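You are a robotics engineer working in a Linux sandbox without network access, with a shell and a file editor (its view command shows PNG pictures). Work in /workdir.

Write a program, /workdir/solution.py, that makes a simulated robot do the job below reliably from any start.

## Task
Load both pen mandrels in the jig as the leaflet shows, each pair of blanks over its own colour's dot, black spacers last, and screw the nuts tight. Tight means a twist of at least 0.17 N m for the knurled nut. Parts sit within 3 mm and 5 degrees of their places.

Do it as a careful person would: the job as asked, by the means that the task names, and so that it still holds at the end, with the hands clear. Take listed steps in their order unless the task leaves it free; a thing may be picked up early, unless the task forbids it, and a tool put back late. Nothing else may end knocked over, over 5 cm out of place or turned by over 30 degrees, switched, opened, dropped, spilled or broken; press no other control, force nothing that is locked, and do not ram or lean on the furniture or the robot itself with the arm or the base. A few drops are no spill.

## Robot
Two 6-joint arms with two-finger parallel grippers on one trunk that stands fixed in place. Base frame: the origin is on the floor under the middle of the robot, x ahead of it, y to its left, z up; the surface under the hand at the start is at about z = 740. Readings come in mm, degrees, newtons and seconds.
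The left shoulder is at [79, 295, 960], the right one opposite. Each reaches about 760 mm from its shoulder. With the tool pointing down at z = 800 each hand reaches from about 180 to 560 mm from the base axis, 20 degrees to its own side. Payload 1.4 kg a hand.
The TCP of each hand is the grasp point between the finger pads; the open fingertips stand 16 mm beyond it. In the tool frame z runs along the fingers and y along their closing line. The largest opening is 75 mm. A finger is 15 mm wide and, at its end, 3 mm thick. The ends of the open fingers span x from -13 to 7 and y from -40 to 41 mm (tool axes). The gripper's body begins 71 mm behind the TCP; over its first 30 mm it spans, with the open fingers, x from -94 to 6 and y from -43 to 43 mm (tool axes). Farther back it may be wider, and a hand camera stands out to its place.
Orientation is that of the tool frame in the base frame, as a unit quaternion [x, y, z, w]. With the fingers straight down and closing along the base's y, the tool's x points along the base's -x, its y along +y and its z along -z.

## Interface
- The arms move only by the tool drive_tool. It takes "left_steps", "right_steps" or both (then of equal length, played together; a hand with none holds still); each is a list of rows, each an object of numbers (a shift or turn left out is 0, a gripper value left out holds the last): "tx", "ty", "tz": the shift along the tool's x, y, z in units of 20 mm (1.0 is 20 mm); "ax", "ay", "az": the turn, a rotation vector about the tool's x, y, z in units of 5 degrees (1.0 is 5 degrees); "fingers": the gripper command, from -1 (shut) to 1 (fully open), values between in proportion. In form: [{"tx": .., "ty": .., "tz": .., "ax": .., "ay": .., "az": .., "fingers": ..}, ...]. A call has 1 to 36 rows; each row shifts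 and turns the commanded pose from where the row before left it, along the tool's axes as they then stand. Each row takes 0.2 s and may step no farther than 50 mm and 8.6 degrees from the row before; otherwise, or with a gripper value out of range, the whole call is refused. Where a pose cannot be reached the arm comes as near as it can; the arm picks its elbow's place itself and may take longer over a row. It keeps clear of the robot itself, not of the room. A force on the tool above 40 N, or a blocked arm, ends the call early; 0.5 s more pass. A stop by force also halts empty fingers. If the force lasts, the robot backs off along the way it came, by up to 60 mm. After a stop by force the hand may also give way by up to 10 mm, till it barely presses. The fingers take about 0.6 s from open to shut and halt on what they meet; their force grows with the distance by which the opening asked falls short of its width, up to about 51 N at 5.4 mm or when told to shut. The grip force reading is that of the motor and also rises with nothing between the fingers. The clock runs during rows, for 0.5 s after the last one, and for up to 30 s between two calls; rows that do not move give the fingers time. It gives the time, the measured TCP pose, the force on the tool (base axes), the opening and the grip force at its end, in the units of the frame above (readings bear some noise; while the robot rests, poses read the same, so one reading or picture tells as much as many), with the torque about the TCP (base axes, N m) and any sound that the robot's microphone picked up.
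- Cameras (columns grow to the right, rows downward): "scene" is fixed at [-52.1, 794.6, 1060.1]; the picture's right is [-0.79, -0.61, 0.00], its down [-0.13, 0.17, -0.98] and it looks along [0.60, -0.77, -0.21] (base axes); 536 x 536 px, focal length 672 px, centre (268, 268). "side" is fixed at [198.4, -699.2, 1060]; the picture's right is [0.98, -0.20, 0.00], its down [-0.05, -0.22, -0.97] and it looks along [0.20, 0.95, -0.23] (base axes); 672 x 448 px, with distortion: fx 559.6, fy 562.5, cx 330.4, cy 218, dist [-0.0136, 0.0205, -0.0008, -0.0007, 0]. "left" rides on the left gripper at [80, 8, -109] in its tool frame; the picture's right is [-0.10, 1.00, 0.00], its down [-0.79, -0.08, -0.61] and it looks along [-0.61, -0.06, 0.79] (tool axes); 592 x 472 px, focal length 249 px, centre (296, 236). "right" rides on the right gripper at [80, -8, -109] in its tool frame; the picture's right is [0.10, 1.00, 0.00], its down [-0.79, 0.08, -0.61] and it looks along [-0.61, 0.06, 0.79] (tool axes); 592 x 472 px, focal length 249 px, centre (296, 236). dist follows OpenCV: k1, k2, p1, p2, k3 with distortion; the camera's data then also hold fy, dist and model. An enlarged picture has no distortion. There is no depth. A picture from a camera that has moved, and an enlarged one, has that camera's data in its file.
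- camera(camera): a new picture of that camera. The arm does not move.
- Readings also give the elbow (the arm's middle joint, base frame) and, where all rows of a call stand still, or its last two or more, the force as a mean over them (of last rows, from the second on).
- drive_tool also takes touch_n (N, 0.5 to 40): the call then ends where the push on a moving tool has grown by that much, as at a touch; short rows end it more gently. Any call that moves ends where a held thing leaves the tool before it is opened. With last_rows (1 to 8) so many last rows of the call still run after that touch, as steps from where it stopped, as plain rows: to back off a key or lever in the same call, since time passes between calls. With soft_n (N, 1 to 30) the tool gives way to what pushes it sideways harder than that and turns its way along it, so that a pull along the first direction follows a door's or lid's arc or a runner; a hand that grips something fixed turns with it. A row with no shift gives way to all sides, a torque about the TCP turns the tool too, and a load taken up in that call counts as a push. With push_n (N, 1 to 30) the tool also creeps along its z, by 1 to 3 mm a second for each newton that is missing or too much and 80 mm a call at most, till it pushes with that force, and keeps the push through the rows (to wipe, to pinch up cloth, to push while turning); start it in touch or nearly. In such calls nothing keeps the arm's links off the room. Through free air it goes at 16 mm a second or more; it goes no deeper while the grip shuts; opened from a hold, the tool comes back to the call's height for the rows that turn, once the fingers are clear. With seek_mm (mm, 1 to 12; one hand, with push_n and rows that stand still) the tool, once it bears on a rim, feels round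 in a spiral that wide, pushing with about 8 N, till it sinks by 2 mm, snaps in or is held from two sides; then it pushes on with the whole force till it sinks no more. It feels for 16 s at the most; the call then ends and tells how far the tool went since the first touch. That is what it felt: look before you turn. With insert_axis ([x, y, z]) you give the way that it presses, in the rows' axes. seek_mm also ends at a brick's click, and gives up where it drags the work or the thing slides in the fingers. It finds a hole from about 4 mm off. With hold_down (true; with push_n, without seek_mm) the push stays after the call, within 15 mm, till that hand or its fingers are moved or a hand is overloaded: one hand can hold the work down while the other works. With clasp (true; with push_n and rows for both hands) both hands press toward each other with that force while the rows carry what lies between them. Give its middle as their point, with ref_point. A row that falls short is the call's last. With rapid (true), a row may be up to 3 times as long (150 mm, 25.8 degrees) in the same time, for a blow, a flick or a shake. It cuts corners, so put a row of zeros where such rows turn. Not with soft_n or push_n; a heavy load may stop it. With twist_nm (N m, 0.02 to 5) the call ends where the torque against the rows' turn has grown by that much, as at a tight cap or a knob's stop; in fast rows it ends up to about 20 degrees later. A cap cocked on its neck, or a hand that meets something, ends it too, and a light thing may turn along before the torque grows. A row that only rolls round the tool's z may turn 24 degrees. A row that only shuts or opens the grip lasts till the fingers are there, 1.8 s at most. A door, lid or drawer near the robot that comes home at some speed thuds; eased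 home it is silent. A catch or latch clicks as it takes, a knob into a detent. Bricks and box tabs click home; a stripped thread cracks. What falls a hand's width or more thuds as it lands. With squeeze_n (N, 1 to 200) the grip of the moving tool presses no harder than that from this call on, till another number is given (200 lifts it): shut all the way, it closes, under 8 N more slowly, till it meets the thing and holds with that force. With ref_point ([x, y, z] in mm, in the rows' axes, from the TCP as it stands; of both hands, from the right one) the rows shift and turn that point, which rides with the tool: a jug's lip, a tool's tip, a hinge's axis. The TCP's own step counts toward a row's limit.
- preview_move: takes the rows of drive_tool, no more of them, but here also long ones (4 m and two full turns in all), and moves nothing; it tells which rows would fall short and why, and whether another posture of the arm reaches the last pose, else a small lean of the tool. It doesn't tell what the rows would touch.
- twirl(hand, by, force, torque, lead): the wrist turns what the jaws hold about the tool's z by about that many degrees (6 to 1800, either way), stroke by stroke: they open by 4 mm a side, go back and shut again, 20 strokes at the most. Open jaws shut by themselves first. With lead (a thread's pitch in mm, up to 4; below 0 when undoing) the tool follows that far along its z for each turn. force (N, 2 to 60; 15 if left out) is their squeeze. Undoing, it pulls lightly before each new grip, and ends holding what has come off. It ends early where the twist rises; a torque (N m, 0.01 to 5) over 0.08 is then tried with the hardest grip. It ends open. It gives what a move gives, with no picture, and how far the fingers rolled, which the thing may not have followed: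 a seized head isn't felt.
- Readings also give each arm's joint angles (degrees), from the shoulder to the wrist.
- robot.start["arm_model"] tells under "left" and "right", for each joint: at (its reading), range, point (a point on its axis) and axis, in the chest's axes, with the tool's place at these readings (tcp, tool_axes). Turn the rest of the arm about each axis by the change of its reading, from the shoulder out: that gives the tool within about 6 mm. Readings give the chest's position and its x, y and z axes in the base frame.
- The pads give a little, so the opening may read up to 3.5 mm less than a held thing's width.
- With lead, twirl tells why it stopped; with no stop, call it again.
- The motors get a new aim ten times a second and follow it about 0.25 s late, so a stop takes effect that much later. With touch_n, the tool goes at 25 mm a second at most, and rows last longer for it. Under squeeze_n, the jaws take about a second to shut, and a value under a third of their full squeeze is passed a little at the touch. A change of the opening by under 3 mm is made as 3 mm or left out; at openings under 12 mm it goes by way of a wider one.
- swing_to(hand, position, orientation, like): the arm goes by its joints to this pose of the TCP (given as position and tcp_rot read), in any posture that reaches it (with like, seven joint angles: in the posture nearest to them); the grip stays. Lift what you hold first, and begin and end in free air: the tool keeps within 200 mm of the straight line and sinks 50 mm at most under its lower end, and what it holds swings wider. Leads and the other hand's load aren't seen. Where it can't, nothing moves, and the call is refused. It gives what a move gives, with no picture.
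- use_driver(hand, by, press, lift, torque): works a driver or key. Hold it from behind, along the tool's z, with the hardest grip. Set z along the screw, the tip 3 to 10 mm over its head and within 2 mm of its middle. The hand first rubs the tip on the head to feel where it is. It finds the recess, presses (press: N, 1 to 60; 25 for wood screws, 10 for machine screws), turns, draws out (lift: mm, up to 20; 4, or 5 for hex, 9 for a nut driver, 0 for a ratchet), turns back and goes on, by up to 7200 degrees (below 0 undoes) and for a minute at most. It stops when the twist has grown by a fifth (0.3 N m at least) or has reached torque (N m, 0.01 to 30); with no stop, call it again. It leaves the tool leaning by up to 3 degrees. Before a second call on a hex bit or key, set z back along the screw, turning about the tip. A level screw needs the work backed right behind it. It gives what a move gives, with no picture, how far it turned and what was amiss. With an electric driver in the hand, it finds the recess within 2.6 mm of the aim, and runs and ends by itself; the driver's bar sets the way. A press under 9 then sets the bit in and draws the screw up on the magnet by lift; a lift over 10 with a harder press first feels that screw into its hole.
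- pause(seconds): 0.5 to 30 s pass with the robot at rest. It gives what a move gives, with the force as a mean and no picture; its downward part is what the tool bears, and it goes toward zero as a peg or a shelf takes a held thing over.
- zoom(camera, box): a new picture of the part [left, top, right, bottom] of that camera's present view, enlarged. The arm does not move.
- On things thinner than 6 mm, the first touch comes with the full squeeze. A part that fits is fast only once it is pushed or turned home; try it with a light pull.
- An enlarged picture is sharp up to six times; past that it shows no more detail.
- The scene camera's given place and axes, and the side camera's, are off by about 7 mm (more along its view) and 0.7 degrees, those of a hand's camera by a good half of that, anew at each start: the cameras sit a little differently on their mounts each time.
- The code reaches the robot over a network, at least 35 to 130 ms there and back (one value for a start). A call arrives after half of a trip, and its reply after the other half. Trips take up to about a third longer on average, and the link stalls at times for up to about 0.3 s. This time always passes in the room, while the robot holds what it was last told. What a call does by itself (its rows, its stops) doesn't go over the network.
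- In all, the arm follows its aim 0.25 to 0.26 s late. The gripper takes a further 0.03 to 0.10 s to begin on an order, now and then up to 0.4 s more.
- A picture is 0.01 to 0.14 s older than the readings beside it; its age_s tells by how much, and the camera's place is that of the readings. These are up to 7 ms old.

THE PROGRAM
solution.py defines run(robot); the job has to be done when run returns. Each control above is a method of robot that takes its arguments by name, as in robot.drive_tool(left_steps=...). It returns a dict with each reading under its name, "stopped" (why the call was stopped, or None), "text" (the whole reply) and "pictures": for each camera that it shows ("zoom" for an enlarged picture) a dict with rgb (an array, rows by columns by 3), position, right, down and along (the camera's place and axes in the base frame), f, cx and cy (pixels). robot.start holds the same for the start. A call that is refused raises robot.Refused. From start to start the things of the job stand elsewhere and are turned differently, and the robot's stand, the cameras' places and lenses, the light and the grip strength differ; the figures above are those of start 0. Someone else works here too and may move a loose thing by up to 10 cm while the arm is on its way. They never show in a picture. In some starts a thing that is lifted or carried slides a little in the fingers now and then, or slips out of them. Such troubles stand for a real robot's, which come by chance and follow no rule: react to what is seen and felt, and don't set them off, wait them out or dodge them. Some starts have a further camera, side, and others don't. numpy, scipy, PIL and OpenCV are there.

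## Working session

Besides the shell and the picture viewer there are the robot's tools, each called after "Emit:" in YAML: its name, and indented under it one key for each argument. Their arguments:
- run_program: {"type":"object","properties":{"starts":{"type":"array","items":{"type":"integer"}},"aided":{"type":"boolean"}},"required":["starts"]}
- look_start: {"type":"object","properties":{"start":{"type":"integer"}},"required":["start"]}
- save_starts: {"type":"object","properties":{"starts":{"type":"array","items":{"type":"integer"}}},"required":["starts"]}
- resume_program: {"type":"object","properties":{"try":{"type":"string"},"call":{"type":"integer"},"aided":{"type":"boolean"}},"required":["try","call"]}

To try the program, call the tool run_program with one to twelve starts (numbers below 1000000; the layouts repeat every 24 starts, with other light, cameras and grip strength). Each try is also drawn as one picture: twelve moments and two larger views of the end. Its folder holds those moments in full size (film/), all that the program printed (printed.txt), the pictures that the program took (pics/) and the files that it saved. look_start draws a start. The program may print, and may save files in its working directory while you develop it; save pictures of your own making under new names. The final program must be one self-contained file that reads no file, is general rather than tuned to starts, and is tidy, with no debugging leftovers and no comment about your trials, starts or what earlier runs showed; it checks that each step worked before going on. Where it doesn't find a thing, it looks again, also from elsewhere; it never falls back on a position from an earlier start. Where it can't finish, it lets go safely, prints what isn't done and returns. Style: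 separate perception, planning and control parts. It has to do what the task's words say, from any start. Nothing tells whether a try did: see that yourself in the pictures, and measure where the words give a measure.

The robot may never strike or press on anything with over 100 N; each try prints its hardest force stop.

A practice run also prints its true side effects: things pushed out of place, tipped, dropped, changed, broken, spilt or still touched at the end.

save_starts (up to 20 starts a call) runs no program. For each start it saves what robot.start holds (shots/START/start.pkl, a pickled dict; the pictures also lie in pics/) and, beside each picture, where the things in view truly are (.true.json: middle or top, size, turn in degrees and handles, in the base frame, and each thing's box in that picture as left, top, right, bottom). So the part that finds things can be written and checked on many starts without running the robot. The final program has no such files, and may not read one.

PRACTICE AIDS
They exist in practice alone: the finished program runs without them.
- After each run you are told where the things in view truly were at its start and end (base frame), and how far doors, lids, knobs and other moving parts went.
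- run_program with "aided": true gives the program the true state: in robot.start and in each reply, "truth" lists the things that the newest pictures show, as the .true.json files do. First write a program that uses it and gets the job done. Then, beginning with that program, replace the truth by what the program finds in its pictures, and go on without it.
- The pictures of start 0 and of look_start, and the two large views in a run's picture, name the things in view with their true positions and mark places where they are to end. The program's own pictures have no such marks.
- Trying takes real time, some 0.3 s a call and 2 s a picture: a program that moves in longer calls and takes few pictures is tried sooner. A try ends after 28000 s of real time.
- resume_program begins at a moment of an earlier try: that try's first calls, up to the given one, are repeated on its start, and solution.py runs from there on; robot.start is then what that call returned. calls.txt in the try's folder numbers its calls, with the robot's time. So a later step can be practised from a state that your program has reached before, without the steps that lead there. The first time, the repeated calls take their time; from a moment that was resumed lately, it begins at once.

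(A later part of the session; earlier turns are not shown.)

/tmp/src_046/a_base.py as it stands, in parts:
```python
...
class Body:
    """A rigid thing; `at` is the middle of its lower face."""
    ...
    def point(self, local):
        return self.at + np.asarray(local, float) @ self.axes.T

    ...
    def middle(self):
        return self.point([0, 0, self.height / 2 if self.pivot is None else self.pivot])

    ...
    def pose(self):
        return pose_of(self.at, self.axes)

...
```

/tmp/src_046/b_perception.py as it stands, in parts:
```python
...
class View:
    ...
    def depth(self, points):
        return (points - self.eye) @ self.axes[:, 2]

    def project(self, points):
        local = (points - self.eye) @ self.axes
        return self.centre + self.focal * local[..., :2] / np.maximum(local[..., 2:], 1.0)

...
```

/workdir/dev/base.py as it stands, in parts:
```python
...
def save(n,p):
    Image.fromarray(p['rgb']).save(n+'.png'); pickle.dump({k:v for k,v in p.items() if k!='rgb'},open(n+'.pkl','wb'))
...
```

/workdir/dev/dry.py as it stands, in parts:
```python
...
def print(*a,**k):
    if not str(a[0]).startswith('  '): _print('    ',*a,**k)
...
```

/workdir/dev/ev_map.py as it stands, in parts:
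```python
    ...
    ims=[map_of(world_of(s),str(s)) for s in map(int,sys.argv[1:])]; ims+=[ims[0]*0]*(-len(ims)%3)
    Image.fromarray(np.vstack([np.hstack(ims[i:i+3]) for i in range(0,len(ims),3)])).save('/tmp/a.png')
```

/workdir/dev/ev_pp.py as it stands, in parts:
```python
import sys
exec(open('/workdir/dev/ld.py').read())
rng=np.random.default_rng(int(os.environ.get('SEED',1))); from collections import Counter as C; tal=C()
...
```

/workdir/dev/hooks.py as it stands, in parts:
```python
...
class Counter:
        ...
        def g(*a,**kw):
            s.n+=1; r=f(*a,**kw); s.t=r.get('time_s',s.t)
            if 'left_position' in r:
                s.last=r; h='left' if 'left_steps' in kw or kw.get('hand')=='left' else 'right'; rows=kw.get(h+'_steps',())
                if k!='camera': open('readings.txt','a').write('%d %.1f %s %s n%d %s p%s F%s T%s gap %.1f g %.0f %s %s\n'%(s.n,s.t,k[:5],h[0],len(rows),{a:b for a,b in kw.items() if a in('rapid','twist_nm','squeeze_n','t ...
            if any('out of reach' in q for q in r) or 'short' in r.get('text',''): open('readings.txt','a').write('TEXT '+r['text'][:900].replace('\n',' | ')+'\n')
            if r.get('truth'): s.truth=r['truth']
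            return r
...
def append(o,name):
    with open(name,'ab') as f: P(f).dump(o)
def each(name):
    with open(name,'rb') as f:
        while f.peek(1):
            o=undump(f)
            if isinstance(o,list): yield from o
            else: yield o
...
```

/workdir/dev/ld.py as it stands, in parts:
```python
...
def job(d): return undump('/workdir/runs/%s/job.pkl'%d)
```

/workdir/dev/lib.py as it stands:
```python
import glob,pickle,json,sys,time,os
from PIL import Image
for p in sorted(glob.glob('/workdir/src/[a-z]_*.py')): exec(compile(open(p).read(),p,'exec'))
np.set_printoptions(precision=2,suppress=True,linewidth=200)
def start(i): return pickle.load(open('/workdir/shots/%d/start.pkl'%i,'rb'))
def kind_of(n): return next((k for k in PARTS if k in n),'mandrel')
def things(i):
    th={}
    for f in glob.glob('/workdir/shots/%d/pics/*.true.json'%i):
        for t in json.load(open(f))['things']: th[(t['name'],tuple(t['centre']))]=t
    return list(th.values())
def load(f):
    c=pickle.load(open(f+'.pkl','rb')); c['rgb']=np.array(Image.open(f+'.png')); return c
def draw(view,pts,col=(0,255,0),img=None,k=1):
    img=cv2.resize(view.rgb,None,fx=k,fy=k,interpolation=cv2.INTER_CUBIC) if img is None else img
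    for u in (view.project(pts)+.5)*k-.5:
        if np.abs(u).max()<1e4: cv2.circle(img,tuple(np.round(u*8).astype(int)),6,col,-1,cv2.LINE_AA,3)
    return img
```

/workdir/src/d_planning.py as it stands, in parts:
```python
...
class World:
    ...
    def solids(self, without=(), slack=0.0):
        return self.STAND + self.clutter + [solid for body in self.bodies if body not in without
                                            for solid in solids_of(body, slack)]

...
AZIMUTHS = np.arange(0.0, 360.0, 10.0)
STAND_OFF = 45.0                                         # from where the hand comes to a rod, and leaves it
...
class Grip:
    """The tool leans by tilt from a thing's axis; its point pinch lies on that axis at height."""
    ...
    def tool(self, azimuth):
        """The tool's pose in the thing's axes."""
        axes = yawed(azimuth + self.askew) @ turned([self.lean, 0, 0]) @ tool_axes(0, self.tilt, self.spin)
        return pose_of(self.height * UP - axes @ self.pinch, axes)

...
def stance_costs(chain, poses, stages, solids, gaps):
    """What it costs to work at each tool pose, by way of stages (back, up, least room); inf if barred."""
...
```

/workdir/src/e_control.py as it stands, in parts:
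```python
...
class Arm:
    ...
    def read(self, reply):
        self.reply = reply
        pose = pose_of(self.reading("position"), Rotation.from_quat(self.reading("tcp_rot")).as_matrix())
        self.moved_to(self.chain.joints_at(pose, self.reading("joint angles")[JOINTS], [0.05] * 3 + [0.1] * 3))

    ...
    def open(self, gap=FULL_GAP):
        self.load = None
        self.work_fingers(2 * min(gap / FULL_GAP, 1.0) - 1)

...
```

```bash
cd /workdir; cat dev/x_b1.py; echo ------; cat dev/x_nut.py; echo ------; cat dev/x_full.py; echo -----; cat dev/hooks.py; echo ----; cat dev/ld.py; cat dev/build.py; cat dev/dryall.sh
```

```text
SQ=22
def tell(robot,what):
    r=robot.camera(camera='scene'); print(what,'t %.1f'%robot.t,[(t['centre'],t['tilt']) for t in r['truth'] if 'purple' in t['name']],robot.last['left_position'],robot.last['left_finger_gap'],robot.last['left_gripper_force'])
def run(robot):
    robot,J=resumed(robot,'046_start70/job.pkl'); W=J.world
    for a in J.arms:
        a.robot=robot; a.read(robot.start); a.aim=a.joints; a.command=a.chain.read_pose(a.joints); a.load=None
    arm=J.arms[0]; w=Worker(arm,W); stack=W.stacks[0]
    g=grips_for(Body('purple',np.zeros(3)))[3]; arm.load=Body('purple',np.zeros(3)).posed(np.linalg.inv(g.tool(270.)))
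    if SQ!=22: arm.shut(SQ)
    tell(robot,'start')
    try: w.carry(w.holding(w.upright_at(stack.bodies[0].top+26*UP,W.jig.yaw)))
    except Stopped as e: print(e,robot.last.get('heard'))
    for k in range(3): tell(robot,'after'); print(robot.pause(seconds=.5).get('heard'))
------
def tell(robot,what):
    r=robot.camera(camera='right'); print(what,[(t['centre'],t['yaw'],t['tilt']) for t in r['truth'] if 'nut' in t['name'] and t['centre'][2]>800],[(t['centre']) for t in r['truth'] if 'spacer' in t['name']], robot.last['right_position'],robot.last['right_wrist_force'])
def run(robot):
    robot,J=resumed(robot,'041_start35/job.pkl'); W=J.world
    for a in J.arms:
        a.robot=robot; a.read(robot.start); a.aim=a.joints; a.command=a.chain.read_pose(a.joints); a.load=None
    arm=J.arms[1]; w=Worker(arm,W); stack=[s for s in W.stacks if s.colour=='yellow'][0]
    tell(robot,'start')
    nut=Body('nut',stack.bodies[0].point([0,0,223.5])); tool=WRENCH_GRIPS[1].tool(W.jig.yaw+90.)
    arm.open(NUT_GAP); arm.travel(arm.reach(shifted(nut.pose@tool,-STAND_OFF*forward(tool))))
    nut=w.look(nut,8,least=.3).body; arm.straight(nut.pose@tool); arm.settle(nut.pose@tool,1.5,2.,2.)
    arm.shut(22); tell(robot,'shut')
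    arm.nod(-4); tell(robot,'up4'); arm.nod(-4); tell(robot,'up8'); arm.nod(-4); tell(robot,'up12')
    for k in range(7):
        arm.nod(2); tell(robot,'down%d'%(2*k+2))
    arm.open(NUT_GAP); tell(robot,'open')
------
VERBOSE[0]=0
_print=print
def print(*a,**k):
    with open('detail.txt','a') as f: _print(*a,file=f,**k)
    if str(a[0]).startswith(('calls','Traceback','The job','Both')) or 'Error' in str(a[0]): _print(*a,**k)
_take,_screw,_step,_review=Job.take,Worker.screw_down,Job.step,Survey.review
def take(s,T):
    r=T.arm.robot; print('  >',T.body.kind,T.body.at[:2].round(),T.arm.side[0],'tilt',T.grip.tilt,'lean',T.grip.lean,'askew',T.grip.askew,'az',T.taking,T.leaving,'cost %.1f'%T.cost,T.goal.at[:2] if isinstance(T.goal,Body) else T.goal and T.goal.colour,'call',r.n,'see',SEEN[0],'t %.0f'%r.t); _take(s,T)
def screw_down(s,*a):
    r=s.arm.robot; print('  > screw',s.arm.side[0],a[1].tilt,a[2],'call',r.n,'see',SEEN[0],'t %.0f'%r.t); _screw(s,*a)
SETB=[0]
def step(s):
    try: _step(s)
    except (Trouble,Hopeless):
        SETB[0]+=1; r=s.arms[0].robot; print('   !%d'%SETB[0],' '.join(f.name for f in traceback.extract_tb(__import__('sys').exc_info()[2])[2:]),'call',r.n,'see',SEEN[0],'gap',[a.gap for a in s.arms]); snap(r,'setback%d'%SETB[0]); raise
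NSHOT=[0]; _strays=Survey.strays
def strays(s,arm,shot,lost):
    NSHOT[0]+=1; r=_strays(s,arm,shot,lost); append(shot,'review%d.pkl'%SETB[0]); return r
Survey.strays=strays
def review(s,*a):
    NSHOT[0]=0
    try: _review(s,*a)
    finally:
        print('   review',NSHOT[0],[(b.kind,b.middle.round(),bool(b.lying),round(b.yaw),round(float(b.score),2)) for b in s.world.bodies[-1:]],s.world.missing())
Job.take,Worker.screw_down,Job.step,Survey.review=take,screw_down,step,review
_run=run
def run(robot):
    robot=Counter(robot); J=[]; init=Job.__init__; t=time.time()
    def keep(s,*a): J.append(s); init(s,*a)
    Job.__init__=keep
    try: _run(robot)
    except Exception: print(traceback.format_exc()[-900:])
    snap(robot,'end')
    dump(J[0],'job.pkl'); dump([l for l in LOG if l[0]!='see'],'log.pkl')
    print('calls',robot.n,'setbacks',SETB[0],'t %.0f'%robot.t,'real %.0f'%(time.time()-t),[len(s.bodies) for s in J[0].world.stacks],[s.tight for s in J[0].world.stacks])
-----
import pickle, os, time, io, glob, traceback, json
from PIL import Image
np.set_printoptions(precision=2,suppress=True,linewidth=200)
class Counter:
    def __init__(s,robot): s.__dict__.update(robot=robot,n=0,start=robot.start,Refused=robot.Refused,t=robot.start['time_s'],truth=robot.start.get('truth'),last=robot.start)
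    def __getattr__(s,k):
        f=getattr(s.robot,k)
        def g(*a,**kw):
            s.n+=1; r=f(*a,**kw); s.t=r.get('time_s',s.t)
            if 'left_position' in r:
                s.last=r; h='left' if 'left_steps' in kw or kw.get('hand')=='left' else 'right'; rows=kw.get(h+'_steps',())
                if k!='camera': open('readings.txt','a').write('%d %.1f %s %s n%d %s p%s F%s T%s gap %.1f g %.0f %s %s\n'%(s.n,s.t,k[:5],h[0],len(rows),{a:b for a,b in kw.items() if a in('rapid','twist_nm','squeeze_n','touch_n','soft_n','push_n')} or '',np.round(r[h+'_position'],1),np.round(r[h+'_wrist_force'],0),np.round(r[h+'_torque'],2),r[h+'_finger_gap'],r[h+'_gripper_force'],r.get('stopped') or '',{a:b for a,b in r.items() if not a.startswith(('left','right','chest')) and a not in('text','pictures','time_s','stopped','truth')} or ''))
            if any('out of reach' in q for q in r) or 'short' in r.get('text',''): open('readings.txt','a').write('TEXT '+r['text'][:900].replace('\n',' | ')+'\n')
            if r.get('truth'): s.truth=r['truth']
            return r
        return g
NAMES=('Fix','Body','View','Shot','Chain','World','Arm','Survey','Job','Transfer','Grip','Stack','Worker','Lookout')
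class P(pickle.Pickler):
    def persistent_id(s,o):
        if type(o).__name__=='Counter': return 'robot'
        if type(o).__name__=='function' and o.__name__ in globals(): return o.__name__
        if isinstance(o,type) and o.__name__ in NAMES : return o.__name__
    def reducer_override(s,o):
        if type(o).__name__ in NAMES and not isinstance(o,type):
            import copyreg
            d={k:v for k,v in o.__dict__.items() if k!='edges'}
            if 'rgb' in d: d['rgb']=cv2.imencode('.png',d['rgb'])[1].tobytes()
            return copyreg._reconstructor,(type(o),object,None),d
        return NotImplemented
def dump(o,name):
    with open(name,'wb') as f: P(f).dump(o)
def append(o,name):
    with open(name,'ab') as f: P(f).dump(o)
def each(name):
    with open(name,'rb') as f:
        while f.peek(1):
            o=undump(f)
            if isinstance(o,list): yield from o
            else: yield o
def undump(name,robot=None):
    class U(pickle.Unpickler):
        def persistent_load(s,k): return robot if k=='robot' else globals()[k]
    def setstate(s,d):
        s.__dict__.update(d)
        if isinstance(s.rgb,bytes): s.rgb=cv2.imdecode(np.frombuffer(s.rgb,np.uint8),-1)
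    View.__setstate__=setstate
    return U(open(name,'rb') if isinstance(name,str) else name).load()
VERBOSE=[1]; LOG=[]; SEEN=[0]
def _wrap():
    global locate,find_pinched
    g,t,l,fp=Arm.glide,Arm.tap,locate,find_pinched
    def glide(s,way,*a,**k):
        b=s.joints; g(s,way,*a,**k); LOG.append(('glide',s.side,b,np.array(way),s.aim,s.joints,s.chain.loads(s.joints),s.load.kind if s.load else None,s.bias(s.joints)))
    def tap(s,w):
        b=s.joints; st=s.stiction.copy(); t(s,w); LOG.append(('tap',s.side,b,w,st,s.joints,s.chain.loads(b),s.load.kind if s.load else None,s.bias(s.joints)))
    def loc(body,view,*a,**k): return show(l(body,view,*a,**k),body,view,a,k)
    def pin(body,p,h,view,*a): return show(fp(body,p,h,view,*a),body,view,(p,h,*a),{'pinched':1})
    def show(f,body,view,a,k):
        if os.getcwd().count('/runs/') or os.path.exists('pics'):
            img=view.rgb.copy()
            for u in view.project(contour(f,view.eye,3)[0]):
                if np.abs(u).max()<1e4: cv2.circle(img,tuple(np.round(u*8).astype(int)),6,(0,255,0),-1,cv2.LINE_AA,3)
            img=np.ascontiguousarray(img[::-1,::-1]); cv2.putText(img,'%s %.2f'%(f.kind,f.score),(5,460),0,.7,(255,0,0),2)
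            if VERBOSE[0]: print('  see',SEEN[0]+1,f.kind,f.middle-body.middle,turn_of(f.axes@body.axes.T).round(1),'%.2f'%f.score)
            SEEN[0]+=1; Image.fromarray(img).save('see_%03d.jpg'%SEEN[0],quality=88); v=copy(view); v.forget(); append(('see',SEEN[0],body,f,v,a,k),'sees.pkl')
        return f
    Arm.glide,Arm.tap,locate,find_pinched=glide,tap,loc,pin
_wrap()
def snap(robot,name,cam='scene',box=None):
    p=(robot.zoom(camera=cam,box=box)['pictures']['zoom'] if box else robot.camera(camera=cam)['pictures'][cam]); Image.fromarray(np.asarray(p['rgb'])).save(name+'.png')
def resumed(robot,path):
    """state saved by an earlier try"""
    robot=Counter(robot); return robot,undump('/workdir/runs/'+path,robot)
def draw(view,pts,col=(0,255,0),img=None,k=1):
    img=cv2.resize(view.rgb,None,fx=k,fy=k,interpolation=cv2.INTER_CUBIC) if img is None else img
    for u in (view.project(pts)+.5)*k-.5:
        if np.abs(u).max()<1e4: cv2.circle(img,tuple(np.round(u*8).astype(int)),6,col,-1,cv2.LINE_AA,3)
    return img
----
exec(open('/workdir/dev/lib.py').read()); _l=locate,find_pinched; exec(open('/workdir/dev/hooks.py').read()); locate,find_pinched=_l
def job(d): return undump('/workdir/runs/%s/job.pkl'%d)
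import sys,glob
parts=sorted(glob.glob('/workdir/src/[a-z]_*.py'))
s='\n'.join(open(p).read().rstrip('\n')+'\n' for p in parts)
for extra in sys.argv[1:]:
    s+='\n\n'+open('/workdir/dev/%s.py'%extra).read()
open('/workdir/solution.py','w').write(s)
compile(s,'solution.py','exec'); print(len(s.splitlines()),'lines')
#!/bin/bash
cd /workdir; (timeout 570 python3 dev/dry.py 0 1 2 3 4 5 6 7 8 9 10 11 > /tmp/d1.txt 2>&1 & timeout 570 python3 dev/dry.py 12 13 14 15 16 17 18 19 20 21 22 23 > /tmp/d2.txt 2>&1; wait); cat /tmp/d1.txt /tmp/d2.txt | sed 's/\[8, 8\] \[True, True\]/ok/' | cut -c1-250 | awk '/ ok /{printf "%s(%s) ",$1,$6;next}{print}'
```

```bash
cd /workdir; tail -n 70 runs/046_start75/detail.txt | cut -c1-220; tail -n 30 runs/046_start75/printed.txt | cut -c1-220
```

```text
   load [ 1.  -0.4 -0.3] [-0.1 -0.   0. ] 0.60
   engage -0.4 [ 0.1  -0.47 -6.7 ] [-0.6  0.1  0.2  0.2  0.1]
   apart 0.7
   lowered 38 of 44 [-0.6  0.5 -0.8]
   seated 0.63 [ 1.48 -0.48  0.25] yaw 20
  > spacer [ 576. -226.] r tilt 45 lean 0.0 askew 0.0 az 10.0 30.0 cost 5.0 yellow call 831 see 282 t 1330
   pick [-0.34  1.15  0.59]
   load [ 0.   0.3 -0.1] [0. 0. 0.] 0.69
   load [ 0.2  0.1 -0.1] [0. 0. 0.] 0.67
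   engage -0.4 [-0.02  0.93 -9.42] [-0.  -0.2  0.1]
   apart 0.8
   lowered 30 of 32 [-0.4 -0.2 -0.9]
   seated 0.70 [-0.85 -0.39  0.37] yaw 20
  > spacer [ 377. -303.] r tilt 45 lean 0.0 askew 0.0 az 10.0 40.0 cost 5.2 purple call 864 see 291 t 1382
   pick [1.03 1.35 1.06]
   load [ 0.3  0.3 -0.5] [ 0.  -0.1  0. ] 0.73
   load [ 0.   0.1 -0. ] [0.1 0.  0. ] 0.70
   engage -0.4 [ 0.24 -0.19 -7.53] [ 0.  -0.3  0.4 -0.2 -0.1  0.1]
   apart 0.4
   lowered 30 of 32 [-0.7  0.5 -1.3]
   seated 0.75 [0.18 0.31 0.12] yaw 30
  > nut [ 430. -211.] r tilt 45 lean 0.0 askew 0.0 az 20.0 70.0 cost 5.4 yellow call 914 see 304 t 1448
   pick [ 0.98 -0.4   0.68]
   load [-0.1  0.3 -0.4] [0. 0. 0.] 0.69
   load [ 0.1  0.1 -0. ] [ 0.   0.1 -0. ] 0.67
   engage -0.4 [  1.53  -0.43 -10.85] [ 0.1  0.3  0.1 -0.2]
   seated 0.74 [-0.32  0.62  0.44] yaw -40
  > screw r 45 90.0 call 949 see 314 t 1505
   stroke 0 -135 23.9 0.00 over spacer 5.0
   stroke 1 -135 23.9 0.00 over spacer 4.6
   stroke 2 -135 23.9 0.00 over spacer 4.2
   stroke 3 -135 23.8 0.00 over spacer 3.9
   stroke 4 -135 23.7 0.00 over spacer 3.5
   stroke 5 -135 22.7 0.00 over spacer 3.1
   stroke 6 -135 22.8 0.00 over spacer 2.7
   stroke 7 -135 22.8 0.00 over spacer 2.4
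   stroke 8 -135 22.8 0.00 over spacer 2.0
   stroke 9 -135 22.8 0.00 over spacer 1.6
   stroke 10 -135 22.8 0.00 over spacer 1.2
   stroke 11 -135 22.8 0.00 over spacer 0.9
   stroke 12 -135 22.8 0.00 over spacer 0.5
   stroke 13 -135 22.8 0.00 over spacer 0.1
   stroke 14 -135 22.8 0.00 over spacer -0.3
   stroke 15 -95 22.8 0.13 over spacer -0.6
   wrench idle 0.03 [0.   0.15 0.16 0.22 0.25 0.21 0.24 0.25 0.27 0.28 0.3 ] [22.5 22.5 22.5 22.5 22.5 22.5 22.5 22.5 22.5 22.5]
   stroke 16 -25 22.5 0.30 over spacer -0.9
  > nut [ 314. -230.] l tilt 45 lean 0.0 askew 0.0 az 300.0 0.0 cost 7.0 purple call 1050 see 321 t 1792
   pick [-0.22  3.45 -3.71]
   load [-0.  -0.6  0.9] [ 0. -0.  0.] 0.79
   !2 deliver start_nut engage carry travel follow glide glide drive send call 1072 see 324 gap [0.0, 45.5]
Setback: the left arm was stopped: stopped in row 14 (left hand): the held thing left the tool; the commanded pose is now the measured one.
   review 3 [('nut', array([ 279., -229.,  746.]), False, 0, 0.78)] []
  > nut [ 279. -229.] l tilt 45 lean 0.0 askew 0.0 az 290.0 0.0 cost 6.7 purple call 1093 see 354 t 1862
   pick [-0.07  0.18  1.03]
   load [-0.1 -0.6  0. ] [-0. -0. -0.] 0.69
   load [ 0.1 -0.  -0. ] [-0.  -0.1 -0. ] 0.66
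   engage -0.4 [ -0.55  -0.93 -11.52] [0.3 0.  0. ]
   seated 0.68 [-0.46 -0.12 -6.3 ] yaw -20
   seated 0.61 [-0.   -0.27 -6.43] yaw -20
   seated 0.64 [ 0.1  -0.62 -6.34] yaw -20
   !3 deliver start_nut see_seated call 1138 see 365 gap [46.5, 45.5]
Setback: the nut is not seen on the rod.
   seated 0.63 [-0.09 -0.59 -6.34] yaw 0
   seated 0.59 [-0.21 -0.17 -6.56] yaw 0
   seated 0.58 [ 0.3  -0.56 -6.37] yaw 0
   review 32 [('nut', array([ 497., -100.,  979.]), False, 0, 0.67)] ['nut']
   !4 review review call 1294 see 507 gap [58.5, 45.5]
The job is not done: a thing is not found again (nut).
The purple side still lacks: nut.
calls 1298 setbacks 4 t 2279 real 1188 [7, 8] [False, True]
The job is not done: a thing is not found again (nut).
calls 1298 setbacks 4 t 2279 real 1188 [7, 8] [False, True]
```

```bash
cd /workdir; cat > dev/x_b2.py <<'E'
def run(robot):
    for cam in ('left','scene'):
        r=robot.camera(camera=cam)
        for t in r['truth']:
            if 'nut' in t['name']: print(cam,t)
E
python3 dev/build.py hooks x_b2; dev/rd 046_start75 1090 1140 | cut -c1-200
```

```text
3218 lines
1094 1865.8 swing r n0  p[ 244.1  -79.7 1047.4] F[ 0. -1.  0.] T[-0.01  0.05  0.03] gap 45.5 g 0  
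1095 1871.4 drive r n25  p[ 196.1 -542.1 1054.2] F[2. 0. 1.] T[-0.01  0.02 -0.06] gap 45.5 g 0  
1096 1872.5 drive l n2  p[ 204.4  545.3 1057.7] F[1. 1. 0.] T[0.01 0.01 0.04] gap 37.0 g 0  
1097 1873.3 swing l n0  p[ 204.3  545.2 1057.7] F[2. 1. 2.] T[ 0.03  0.   -0.01] gap 37.0 g 0  
1098 1881.3 drive l n36  p[ 331.7 -218.2  887.7] F[0. 0. 1.] T[0.02 0.05 0.06] gap 37.0 g 0  
1099 1883.0 drive l n6  p[ 268.7 -224.2  780.4] F[-0.  1.  1.] T[-0.01  0.03  0.06] gap 37.0 g 0  
1101 1884.5 drive l n4 R p[ 271.1 -223.8  781.2] F[ 1.  0. -0.] T[-0.04  0.01  0.02] gap 37.0 g 0  
1102 1886.3 drive l n6  p[ 271.8 -226.4  761.5] F[-1.  3.  1.] T[0.03 0.02 0.  ] gap 37.0 g 0  
1104 1887.8 drive l n4 R p[ 272.8 -227.1  762.8] F[0. 0. 0.] T[ 0.04  0.01 -0.02] gap 37.0 g 0  
1105 1889.2 drive l n4 R p[ 272.4 -227.3  762.9] F[ 1. -0.  0.] T[-0.02  0.03 -0.03] gap 37.0 g 0  
1107 1891.2 drive l n7  p[ 271.2 -226.   757.6] F[-1.  2.  1.] T[ 0.04 -0.01 -0.03] gap 37.0 g 0  
1108 1892.6 drive l n2 {'squeeze_n': 30} p[ 271.6 -225.8  757.5] F[-0.  1.  1.] T[0.03 0.03 0.  ] gap 23.5 g 3
1109 1894.6 drive l n7  p[ 274.8 -225.5  791.7] F[-1. -0. -2.] T[-0.05  0.    0.08] gap 23.5 g 31  
1111 1895.5 swing l n0  p[ 274.7 -225.2  791.7] F[-1. -1. -2.] T[0.   0.03 0.03] gap 23.5 g 30  
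1112 1902.5 drive l n32  p[ 488.3    9.7 1033.5] F[-2.  1. -1.] T[-0.02  0.05 -0.03] gap 23.5 g 31  
1114 1904.4 drive l n6  p[ 486.6    6.6 1012.5] F[ 3. -2.  1.] T[ 0.05  0.02 -0.02] gap 23.5 g 30  
1117 1906.0 drive l n4 R p[ 486.1    7.1 1012.4] F[-0.  1. -1.] T[0.03 0.03 0.01] gap 23.5 g 30  
1118 1907.4 drive l n4 R p[ 486.4    7.7 1012.2] F[-0. -1. -1.] T[0.01 0.01 0.02] gap 23.5 g 30  
1119 1908.8 drive l n4 R p[ 485.6    7.9 1011.4] F[-1.  1. -1.] T[-0.03 -0.04 -0.01] gap 23.5 g 30  
1120 1910.1 drive l n4 R p[ 485.7    8.  1011.5] F[-0.  1. -1.] T[ 0.04 -0.01  0.  ] gap 23.5 g 30  
1121 1911.5 drive l n4 R p[ 485.5    6.8 1011.2] F[ 0.  0. -1.] T[ 0.03  0.03 -0.02] gap 23.5 g 30  
1122 1912.9 drive l n4 R p[ 485.5    6.8 1011.5] F[ 1. -1. -0.] T[0.02 0.   0.02] gap 23.5 g 30  
1123 1914.2 drive l n4 R p[ 485.6    6.9 1011.6] F[-1. -0. -1.] T[-0.01 -0.01  0.02] gap 23.5 g 30  
1124 1915.6 drive l n4 R p[ 485.8    7.5 1011.9] F[-1.  1. -2.] T[ 0.03 -0.01 -0.02] gap 23.5 g 30  
1126 1917.7 drive l n7  p[486.5   5.9 994.5] F[-2.  3. -1.] T[ 0.02 -0.01 -0.01] gap 23.5 g 30  
1127 1919.7 drive l n7  p[487.3   6.3 989.7] F[-3.  2. -1.] T[-0.01  0.02 -0.04] gap 23.5 g 30  
1128 1924.0 drive l n19 {'twist_nm': 0.13} p[494.3  12.5 992. ] F[-4. -0. -1.] T[-0.01 -0.02  0.01] gap 23.5 g
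1129 1925.2 drive l n2  p[493.9  12.6 994.2] F[-6.  1. -2.] T[0.   0.01 0.01] gap 46.5 g 0  
1130 1928.7 drive l n15  p[487.2   7.3 993.1] F[-2.  3. -1.] T[-0.04  0.   -0.01] gap 46.5 g 0  
1131 1930.9 drive l n8  p[444.8   7.  994.5] F[ 3. -3.  1.] T[ 0.01  0.02 -0.06] gap 46.5 g 0  
1133 1931.8 swing l n0  p[444.3   7.5 994.6] F[ 3. -3.  1.] T[ 0.04  0.03 -0.01] gap 46.5 g 0  
1134 1933.5 drive l n6  p[ 435.4   33.4 1015.7] F[ 2. -2.  1.] T[-0.03 -0.05  0.01] gap 46.5 g 0  
1136 1934.5 swing l n0  p[ 435.4   33.5 1015.6] F[ 1. -2.  0.] T[-0.04 -0.05 -0.01] gap 46.5 g 0  
1137 1937.0 drive l n10  p[ 436.2  -16.  1014.6] F[-2.  4. -2.] T[-0.05  0.   -0.06] gap 46.5 g 0  
1140 1939.0 drive l n2  p[ 436.7  -15.2 1014.7] F[ 0. -0. -0.] T[ 0.    0.   -0.01] gap 58.5 g 0  
```

Emit:
resume_program:
  try: "046_start75"
  call: 1093
  aided: true

```text
start 75: the program ran to its end; ended at 1864 s after 2 calls; force stops 0; side effects: none; picture: runs/048_start75/film.png
truly, at the start (base frame, mm): pen mandrel middle [486.0, 200.0, 871.0], turned -90.0 degrees; steel bushing middle [608.0, -274.0, 745.0], turned 39.0 degrees; purple pen blank middle [623.0, 215.0, 765.0], turned -19.0 degrees; brass bushing middle [594.0, 17.0, 746.0], turned -144.0 degrees; purple pen blank middle [522.0, 104.0, 765.0], turned -113.0 degrees; steel bushing middle [398.0, -51.0, 745.0], turned 32.0 degrees; black spacer middle [369.0, -306.0, 748.0], turned -65.0 degrees; pen mandrel middle [554.0, 200.0, 871.0], turned -90.0 degrees; steel bushing middle [634.0, 51.0, 745.0], turned -38.0 degrees; yellow pen blank middle [390.0, -99.0, 765.0], turned 171.0 degrees; brass bushing middle [276.0, -91.0, 746.0], turned -77.0 degrees; yellow pen blank middle [316.0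, 188.0, 765.0], turned 6.0 degrees; steel bushing middle [441.0, -264.0, 745.0], turned 129.0 degrees; black spacer middle [569.0, -230.0, 748.0], turned 178.0 degrees; knurled nut middle [306.0, -233.0, 745.0], turned 23.0 degrees; knurled nut middle [422.0, -214.0, 745.0], turned 133.0 degrees
truly, at the end (base frame, mm): pen mandrel middle [490.0, 5.0, 871.0], turned -87.0 degrees; steel bushing middle [490.0, -105.0, 952.0], turned 40.0 degrees; purple pen blank middle [490.0, 5.0, 922.0], turned 0.0 degrees; brass bushing middle [490.0, -105.0, 891.0], turned -179.0 degrees; purple pen blank middle [490.0, 5.0, 860.0], turned -90.0 degrees; steel bushing middle [490.0, 5.0, 829.0], turned 51.0 degrees; black spacer middle [490.0, 5.0, 966.0], turned -33.0 degrees; pen mandrel middle [490.0, -105.0, 871.0], turned -154.0 degrees; steel bushing middle [490.0, 5.0, 952.0], turned -98.0 degrees; yellow pen blank middle [490.0, -105.0, 860.0], turned 171.0 degrees; brass bushing middle [490.0, 5.0, 891.0], turned -49.0 degrees; yellow pen blank middle [490.0, -105.0, 922.0], turned -99.0 degrees; steel bushing middle [490.0, -105.0, 829.0], turned 132.0 degrees; black spacer middle [490.0, -105.0, 966.0], turned -173.0 degrees; knurled nut middle [271.0, -230.0, 745.0], turned 144.0 degrees; knurled nut middle [490.0, -105.0, 979.0], turned 134.0 degrees
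left {'name': 'knurled nut', 'centre': [271.0, -230.0, 745.0], 'size': [25.0, 25.0, 11.0], 'yaw': 144.0, 'tilt': 180, 'foot_top_z': [740.0, 751.0]}
left {'name': 'knurled nut', 'centre': [490.0, -105.0, 979.0], 'size': [25.0, 25.0, 11.0], 'yaw': 134.0, 'tilt': 0, 'foot_top_z': [974.0, 985.0]}
scene {'name': 'knurled nut', 'centre': [271.0, -230.0, 745.0], 'size': [25.0, 25.0, 11.0], 'yaw': 144.0, 'tilt': 180, 'foot_top_z': [740.0, 751.0]}
scene {'name': 'knurled nut', 'centre': [490.0, -105.0, 979.0], 'size': [25.0, 25.0, 11.0], 'yaw': 134.0, 'tilt': 0, 'foot_top_z': [974.0, 985.0]}
```

```bash
cd /workdir; cat > /tmp/n1.py <<'E'
exec(open('/workdir/dev/ld.py').read())
ims=[]
for e in each('/workdir/runs/046_start75/sees.pkl'):
    if e[1] in (322,323,324,355,356,357,305,306,307):
        v=e[4]; b=e[3]; u=v.project(b.middle); r=int(v.focal*22/v.depth(b.middle[None])[0])
        x,y=int(u[0]),int(u[1]); im=v.rgb[max(y-r,0):y+r,max(x-r,0):x+r][::-1,::-1]
        im=cv2.resize(np.ascontiguousarray(im),(420,420),interpolation=cv2.INTER_CUBIC); cv2.putText(im,str(e[1]),(5,20),0,.7,(255,0,0),2); ims.append(im)
    if e[1]>358: break
Image.fromarray(np.vstack([np.hstack(ims[i:i+3]) for i in (0,3,6)])).save('/tmp/a.png')
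E
python3 /tmp/n1.py
```

```text
(no output)
```

View /tmp/a.png

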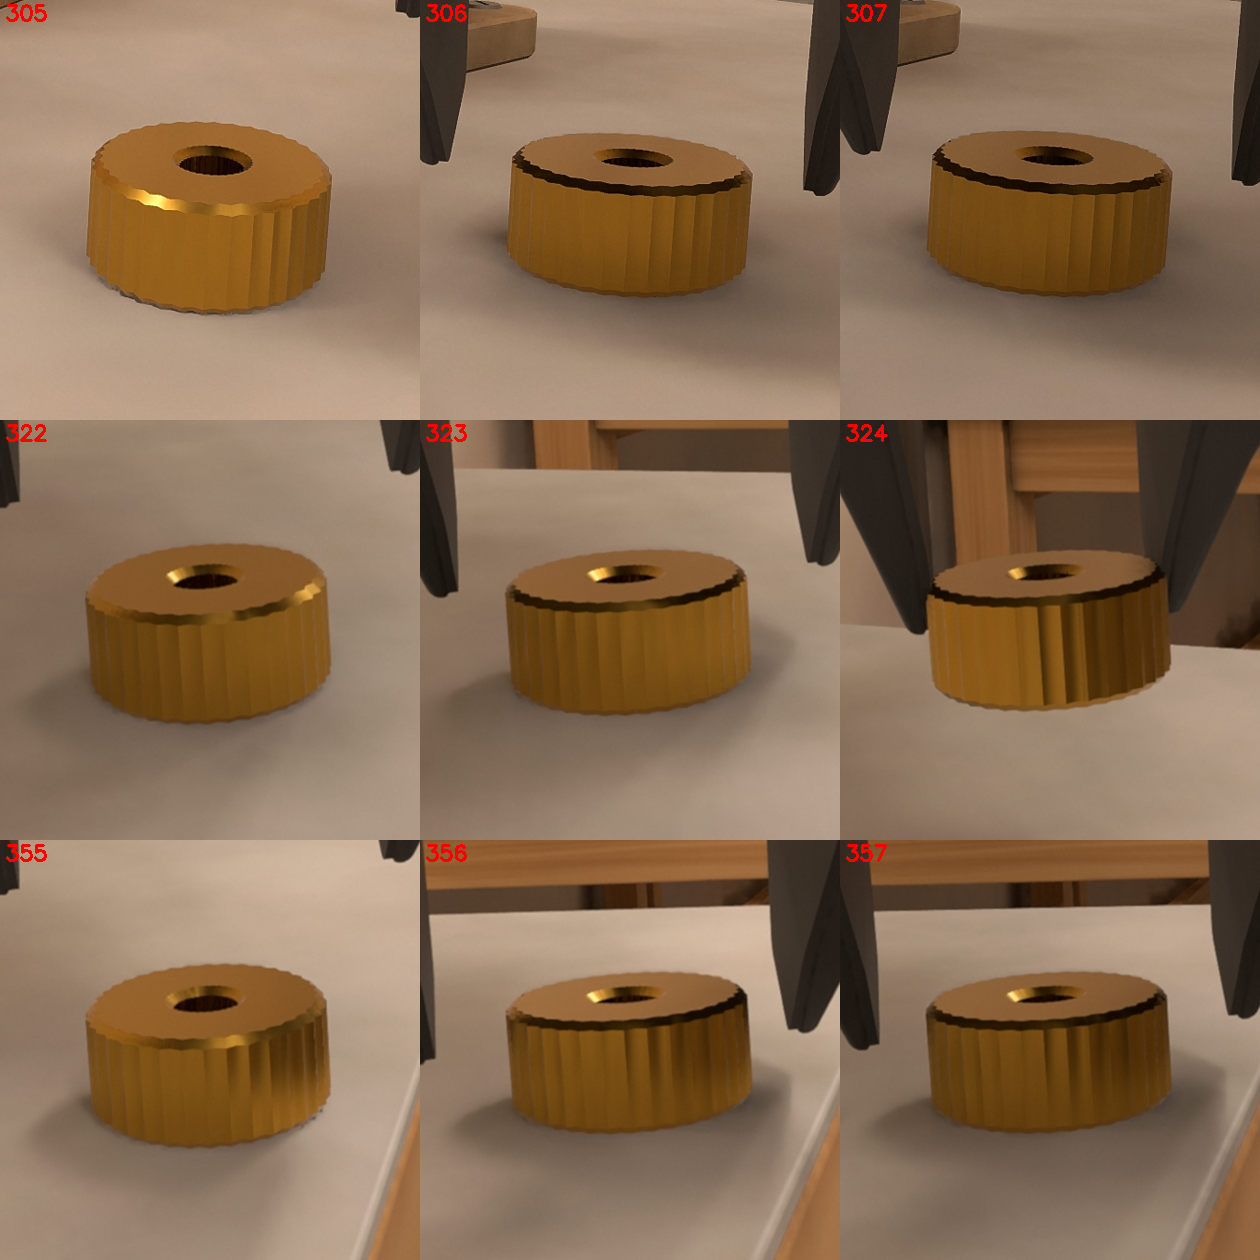

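```bash
cd /workdir; cat > /tmp/n2.py <<'E'
import glob,re
out=[]
for f in sorted(glob.glob('/workdir/runs/04[0-6]_start*/detail.txt')):
    kind=None
    for l in open(f):
        if l.startswith('  > '): kind=l.split()[1]
        if kind=='nut' and l.startswith('   seated'):
            m=re.search(r'seated (\S+) \[(.*)\]',l); out.append((float(m[2].split()[2]),float(m[1]),f.split('/')[3]))
out.sort(); print(len(out)); print([o for o in out if o[0]<-1.5]); print([round(o[0],1) for o in out if o[0]>=-1.5])
E
python3 /tmp/n2.py
cat > /tmp/n3.py <<'E'
exec(open('/workdir/dev/ld.py').read())
for s in (69,70,71,72,73,74,75,76,77,78,79,80):
    J=job('046_start%d'%s); W=J.world
    for st in W.stacks:
        if not st.bodies: continue
        nut=Body('nut',st.bodies[0].point([0,0,223.5])); row=[]
        grips=[Grip(t,5.5,(-1,0,10)) for t in (80,90,100,110,120)]
        poses=nut.pose@np.array([g.tool(AZIMUTHS) for g in grips])
        for a in J.arms:
            c=stance_costs(a.chain,poses,((0,0,8),(0,30,8),(STAND_OFF,0,8)),W.solids(st.bodies),50)
            row.append(c.min(1).round(1))
        print(s,nut.at.round(),*row)
E
python3 /tmp/n3.py
```

```text
64
[(-6.56, 0.59, '046_start75'), (-6.43, 0.61, '046_start75'), (-6.37, 0.58, '046_start75'), (-6.34, 0.63, '046_start75'), (-6.34, 0.64, '046_start75'), (-6.3, 0.68, '046_start75'), (-6.18, 0.68, '041_start35'), (-6.07, 0.69, '041_start35'), (-6.05, 0.65, '041_start35'), (-6.03, 0.47, '041_start35'), (-5.77, 0.66, '041_start33'), (-5.63, 0.68, '041_start35'), (-5.61, 0.67, '041_start33'), (-5.27, 0.7, '041_start33'), (-5.25, 0.53, '041_start33'), (-5.1, 0.48, '041_start33'), (-5.08, 0.67, '041_start33')]
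[-0.5, -0.3, -0.3, -0.2, -0.2, -0.1, -0.1, -0.0, 0.1, 0.2, 0.3, 0.3, 0.3, 0.3, 0.3, 0.3, 0.4, 0.4, 0.4, 0.4, 0.5, 0.5, 0.5, 0.5, 0.5, 0.5, 0.5, 0.5, 0.6, 0.7, 0.7, 0.7, 0.7, 0.7, 0.7, 0.7, 0.7, 0.7, 0.8, 0.8, 0.8, 0.9, 1.0, 1.0, 1.0, 1.2, 1.3]
69 [447. 102. 975.] [1.9 2.  inf inf inf] [2.2 2.2 4.6 inf inf]
69 [445.  -9. 974.] [1.8 1.8 inf inf inf] [1.9 1.9 inf inf inf]
70 [438. 103. 974.] [1.9 2.1 inf inf inf] [2.1 2.1 4.4 inf inf]
70 [439.  -5. 973.] [1.8 1.8 inf inf inf] [1.9 1.9 inf inf inf]
71 [541. 104. 973.] [1.9 1.9 inf inf inf] [3.6 3.6 3.7 inf inf]
71 [541.  -8. 974.] [2.3 2.3 3.3 inf inf] [2.2 2.2 4.2 inf inf]
72 [484. 156. 971.] [1.9 1.9 inf inf inf] [3.5 3.5 3.7 inf inf]
72 [484.  47. 971.] [1.8 1.8 inf inf inf] [ 2.  2. inf inf inf]
73 [486.  51. 975.] [1.8 1.8 inf inf inf] [2.1 2.1 inf inf inf]
73 [486. -57. 975.] [2.1 2.1 3.9 inf inf] [1.8 1.8 inf inf inf]
74 [421.  53. 973.] [1.9 2.  inf inf inf] [1.9 1.9 inf inf inf]
74 [422. -57. 973.] [1.9 1.9 inf inf inf] [1.9 2.  inf inf inf]
75 [497.   9. 974.] [1.9 1.9 inf inf inf] [1.9 1.9 inf inf inf]
75 [ 497. -100.  975.] [2.7 2.7 3.1 inf inf] [1.9 1.9 inf inf inf]
76 [ 479. -345.  973.] [ inf 16.5 13.7 14.5  inf] [1.9 2.2 inf inf inf]
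76 [ 401. -423.  973.] [inf inf inf inf inf] [2.3 4.1 inf inf inf]
77 [481.  -1. 974.] [1.9 1.9 inf inf inf] [1.9 1.9 inf inf inf]
77 [ 482. -108.  973.] [2.6 2.6 3.2 inf inf] [1.9 1.9 inf inf inf]
78 [503.  14. 976.] [1.9 1.9 inf inf inf] [2.  2.  2.5 inf inf]
78 [508. -96. 975.] [2.8 2.9 3.3 inf inf] [1.9 1.9 inf inf inf]
79 [427.  14. 973.] [1.9 1.9 inf inf inf] [1.9 1.9 inf inf inf]
79 [429. -94. 974.] [2.  2.1 inf inf inf] [1.9 2.1 inf inf inf]
80 [490. 112. 974.] [1.9 1.9 inf inf inf] [2.8 2.8 3.1 inf inf]
80 [492.   2. 974.] [1.9 1.9 inf inf inf] [1.9 1.9 inf inf inf]
```

```bash
cd /workdir; cat dev/sub.py; grep -n "lying" src/b_perception.py src/c_calibration.py src/f_survey.py | cut -c1-200; sed -n 165,184p src/f_survey.py; cat dev/dry.py
```

```text
import glob
def sub(key,a,b,n=1):
    path=glob.glob('/workdir/src/%s_*.py'%key)[0] if len(key)==1 else key
    s=open(path).read(); assert a in s,(path,a); open(path,'w').write(s.replace(a,b,n))
def between(key,a,b,new):
    path=glob.glob('/workdir/src/%s_*.py'%key)[0] if len(key)==1 else key
    s=open(path).read(); i=s.index(a); j=s.index(b,i) if b else len(s); open(path,'w').write(s[:i]+new+s[j:])
src/b_perception.py:660:    lying = [body.moved(rest * UP - body.middle, turn_of(yawed(angle) @ turned([-90, 0, 0]))) for angle in angles]
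src/b_perception.py:661:    return lying + [body.moved(0.0, angle * UP) for angle in range(0, 90 if kind in BLANKS else 1 if kind in PARTS else 60, 10)]
src/b_perception.py:693:    for rough, height in [pair for pair in tried if pair[0].lying][:4] + [pair for pair in tried if not pair[0].lying][:3]:
src/b_perception.py:694:        body = locate(rough, view, 2, 6 * UP * (rough.lying or large))
                finds += sorted(identify([body.moved(place) for place in places for body in resting_poses(kind)], close))[-1:]
        return [find for find in finds if find.sure]

    def review(self, lost):
        """Find what the map lacks, beginning round the place where it was lost; two looks have to agree."""
        self.unseen, earlier, latest = np.ones(len(self.cells)), [], []
        for turn, arm in enumerate(sorted(self.arms, key=lambda arm: level_distance(arm.chain.points[0], lost)) * 4):
            poses, sight = self.high_poses(arm)
            for look in range(4):
                merit = sight @ self.interest([lost]) + sum(
                    300 * from_a_corner(arm.chain, poses, find.body, self.world.screens()) for find in latest)
                self.go_to_best(arm, poses, merit * (span(poses, arm.joints) > 150))
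                earlier, latest = earlier + latest, self.strays(arm, self.shoot(arm), lost)
                latest += self.perched(arm) if turn or look > 1 else []
                for body in filter(None, starmap(agreed, product(latest, earlier))):
                    if body.kind in self.world.missing() and self.is_new(body.middle, 1, self.world.fixtures):
                        self.world.bodies.append(handier(self.arms, self.world, body))
                if not self.world.missing():
                    return
        raise Hopeless(f"a thing is not found again ({', '.join(self.world.missing())})")
"""kinematic dry run of the whole job"""
exec(open('/workdir/dev/ev_plan.py').read().split("if __name__")[0])
import traceback
_print=print
def print(*a,**k):
    if not str(a[0]).startswith('  '): _print('    ',*a,**k)
MIN=[]
def glide(s,way,rest=2,**o):
    way=np.array(way); 
    if not o.get('twist_nm') is None:
        s.turns+=abs(difference(s.chain.pose(way[-1]),s.pose)[5])
    s.joints=way[-1]+RNG.normal(0,.08,6); s.t+=.2*(len(way)+rest)+.6; s.n+=1
    if o.get('twist_nm') and s.turns>2100: s.turns=0; raise Stopped('twist')
def tap(s,w): s.joints=s.joints+w; s.t+=1.4; s.n+=1
def aopen(s,gap=75): s.load=None; s._gap=gap; s.n+=1; s.t+=1
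def ashut(s,f): s._gap=s.width; s.n+=1; s.t+=1.5
Arm.glide,Arm.tap,Arm.open,Arm.shut,Arm.resync=glide,tap,aopen,ashut,lambda s:None
Arm.gap=property(lambda s:s._gap); Arm._gap=75; Arm.t=Arm.n=Arm.turns=0; Arm.width=25
_close=Worker.close_on
def close_on(s,b,g): s.arm.width=width_of(b); _close(s,b,g)
def look(s,body,*a,**k):
    s.arm.n+=1; p=contour(body,s.arm.frame.eye)[0]
    if s.arm.frame.shows(p).mean()<.6: print('out of view',body.kind,body.pivot,'%.2f'%s.arm.frame.shows(p).mean(),traceback.extract_stack()[-2].name)
    return Fix(replace(body,score=.9),unit(body.middle-s.arm.frame.eye),1.0)
def fhm(s,sunk):
    s.arm.n+=1; return replace(s.arm.held,score=.9)
Worker.find_held_mandrel=fhm
Worker.close_on,Worker.look,Worker.wrench=close_on,look,lambda s,*a:.3
_outl=outlooks
def outlooks(arm,world,tool,place):
    r=_outl(arm,world,tool,place)
    if len(r)<2: print('outlooks',len(r))
    return r
def srun(s):
    for a in s.arms: a.rise()
def review(s,*a): raise SystemExit('review')
Survey.run=srun
def step(s):
  try: _step(s)
  except Trouble:
    print(''.join(l for l in traceback.format_exc().splitlines(True) if ' in ' in l and 'File' in l)[-420:].replace('  File "/workdir/src/','').replace('\n',' ')); s.bad=True
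    raise
_step=Job.step; Job.step=step; Survey.review=lambda s,*a:None
if __name__=='__main__':
  for st in map(int,sys.argv[1:]) if sys.argv[1:] else range(24):
    RNG=np.random.default_rng(st); t=time.time(); J=Job(Fake(start(st))); W=world_of(st); J.world.__dict__.update(W.__dict__); J.MOST_SETBACKS=3
    try: J.work(); J.finish()
    except Hopeless as e: print('FAILED',e)
    _print(st,[len(s.bodies) for s in J.world.stacks],[s.tight for s in J.world.stacks],'calls',sum(a.n for a in J.arms),'t %.0f'%sum(a.t for a in J.arms),'%.0fs'%(time.time()-t),flush=True)
```

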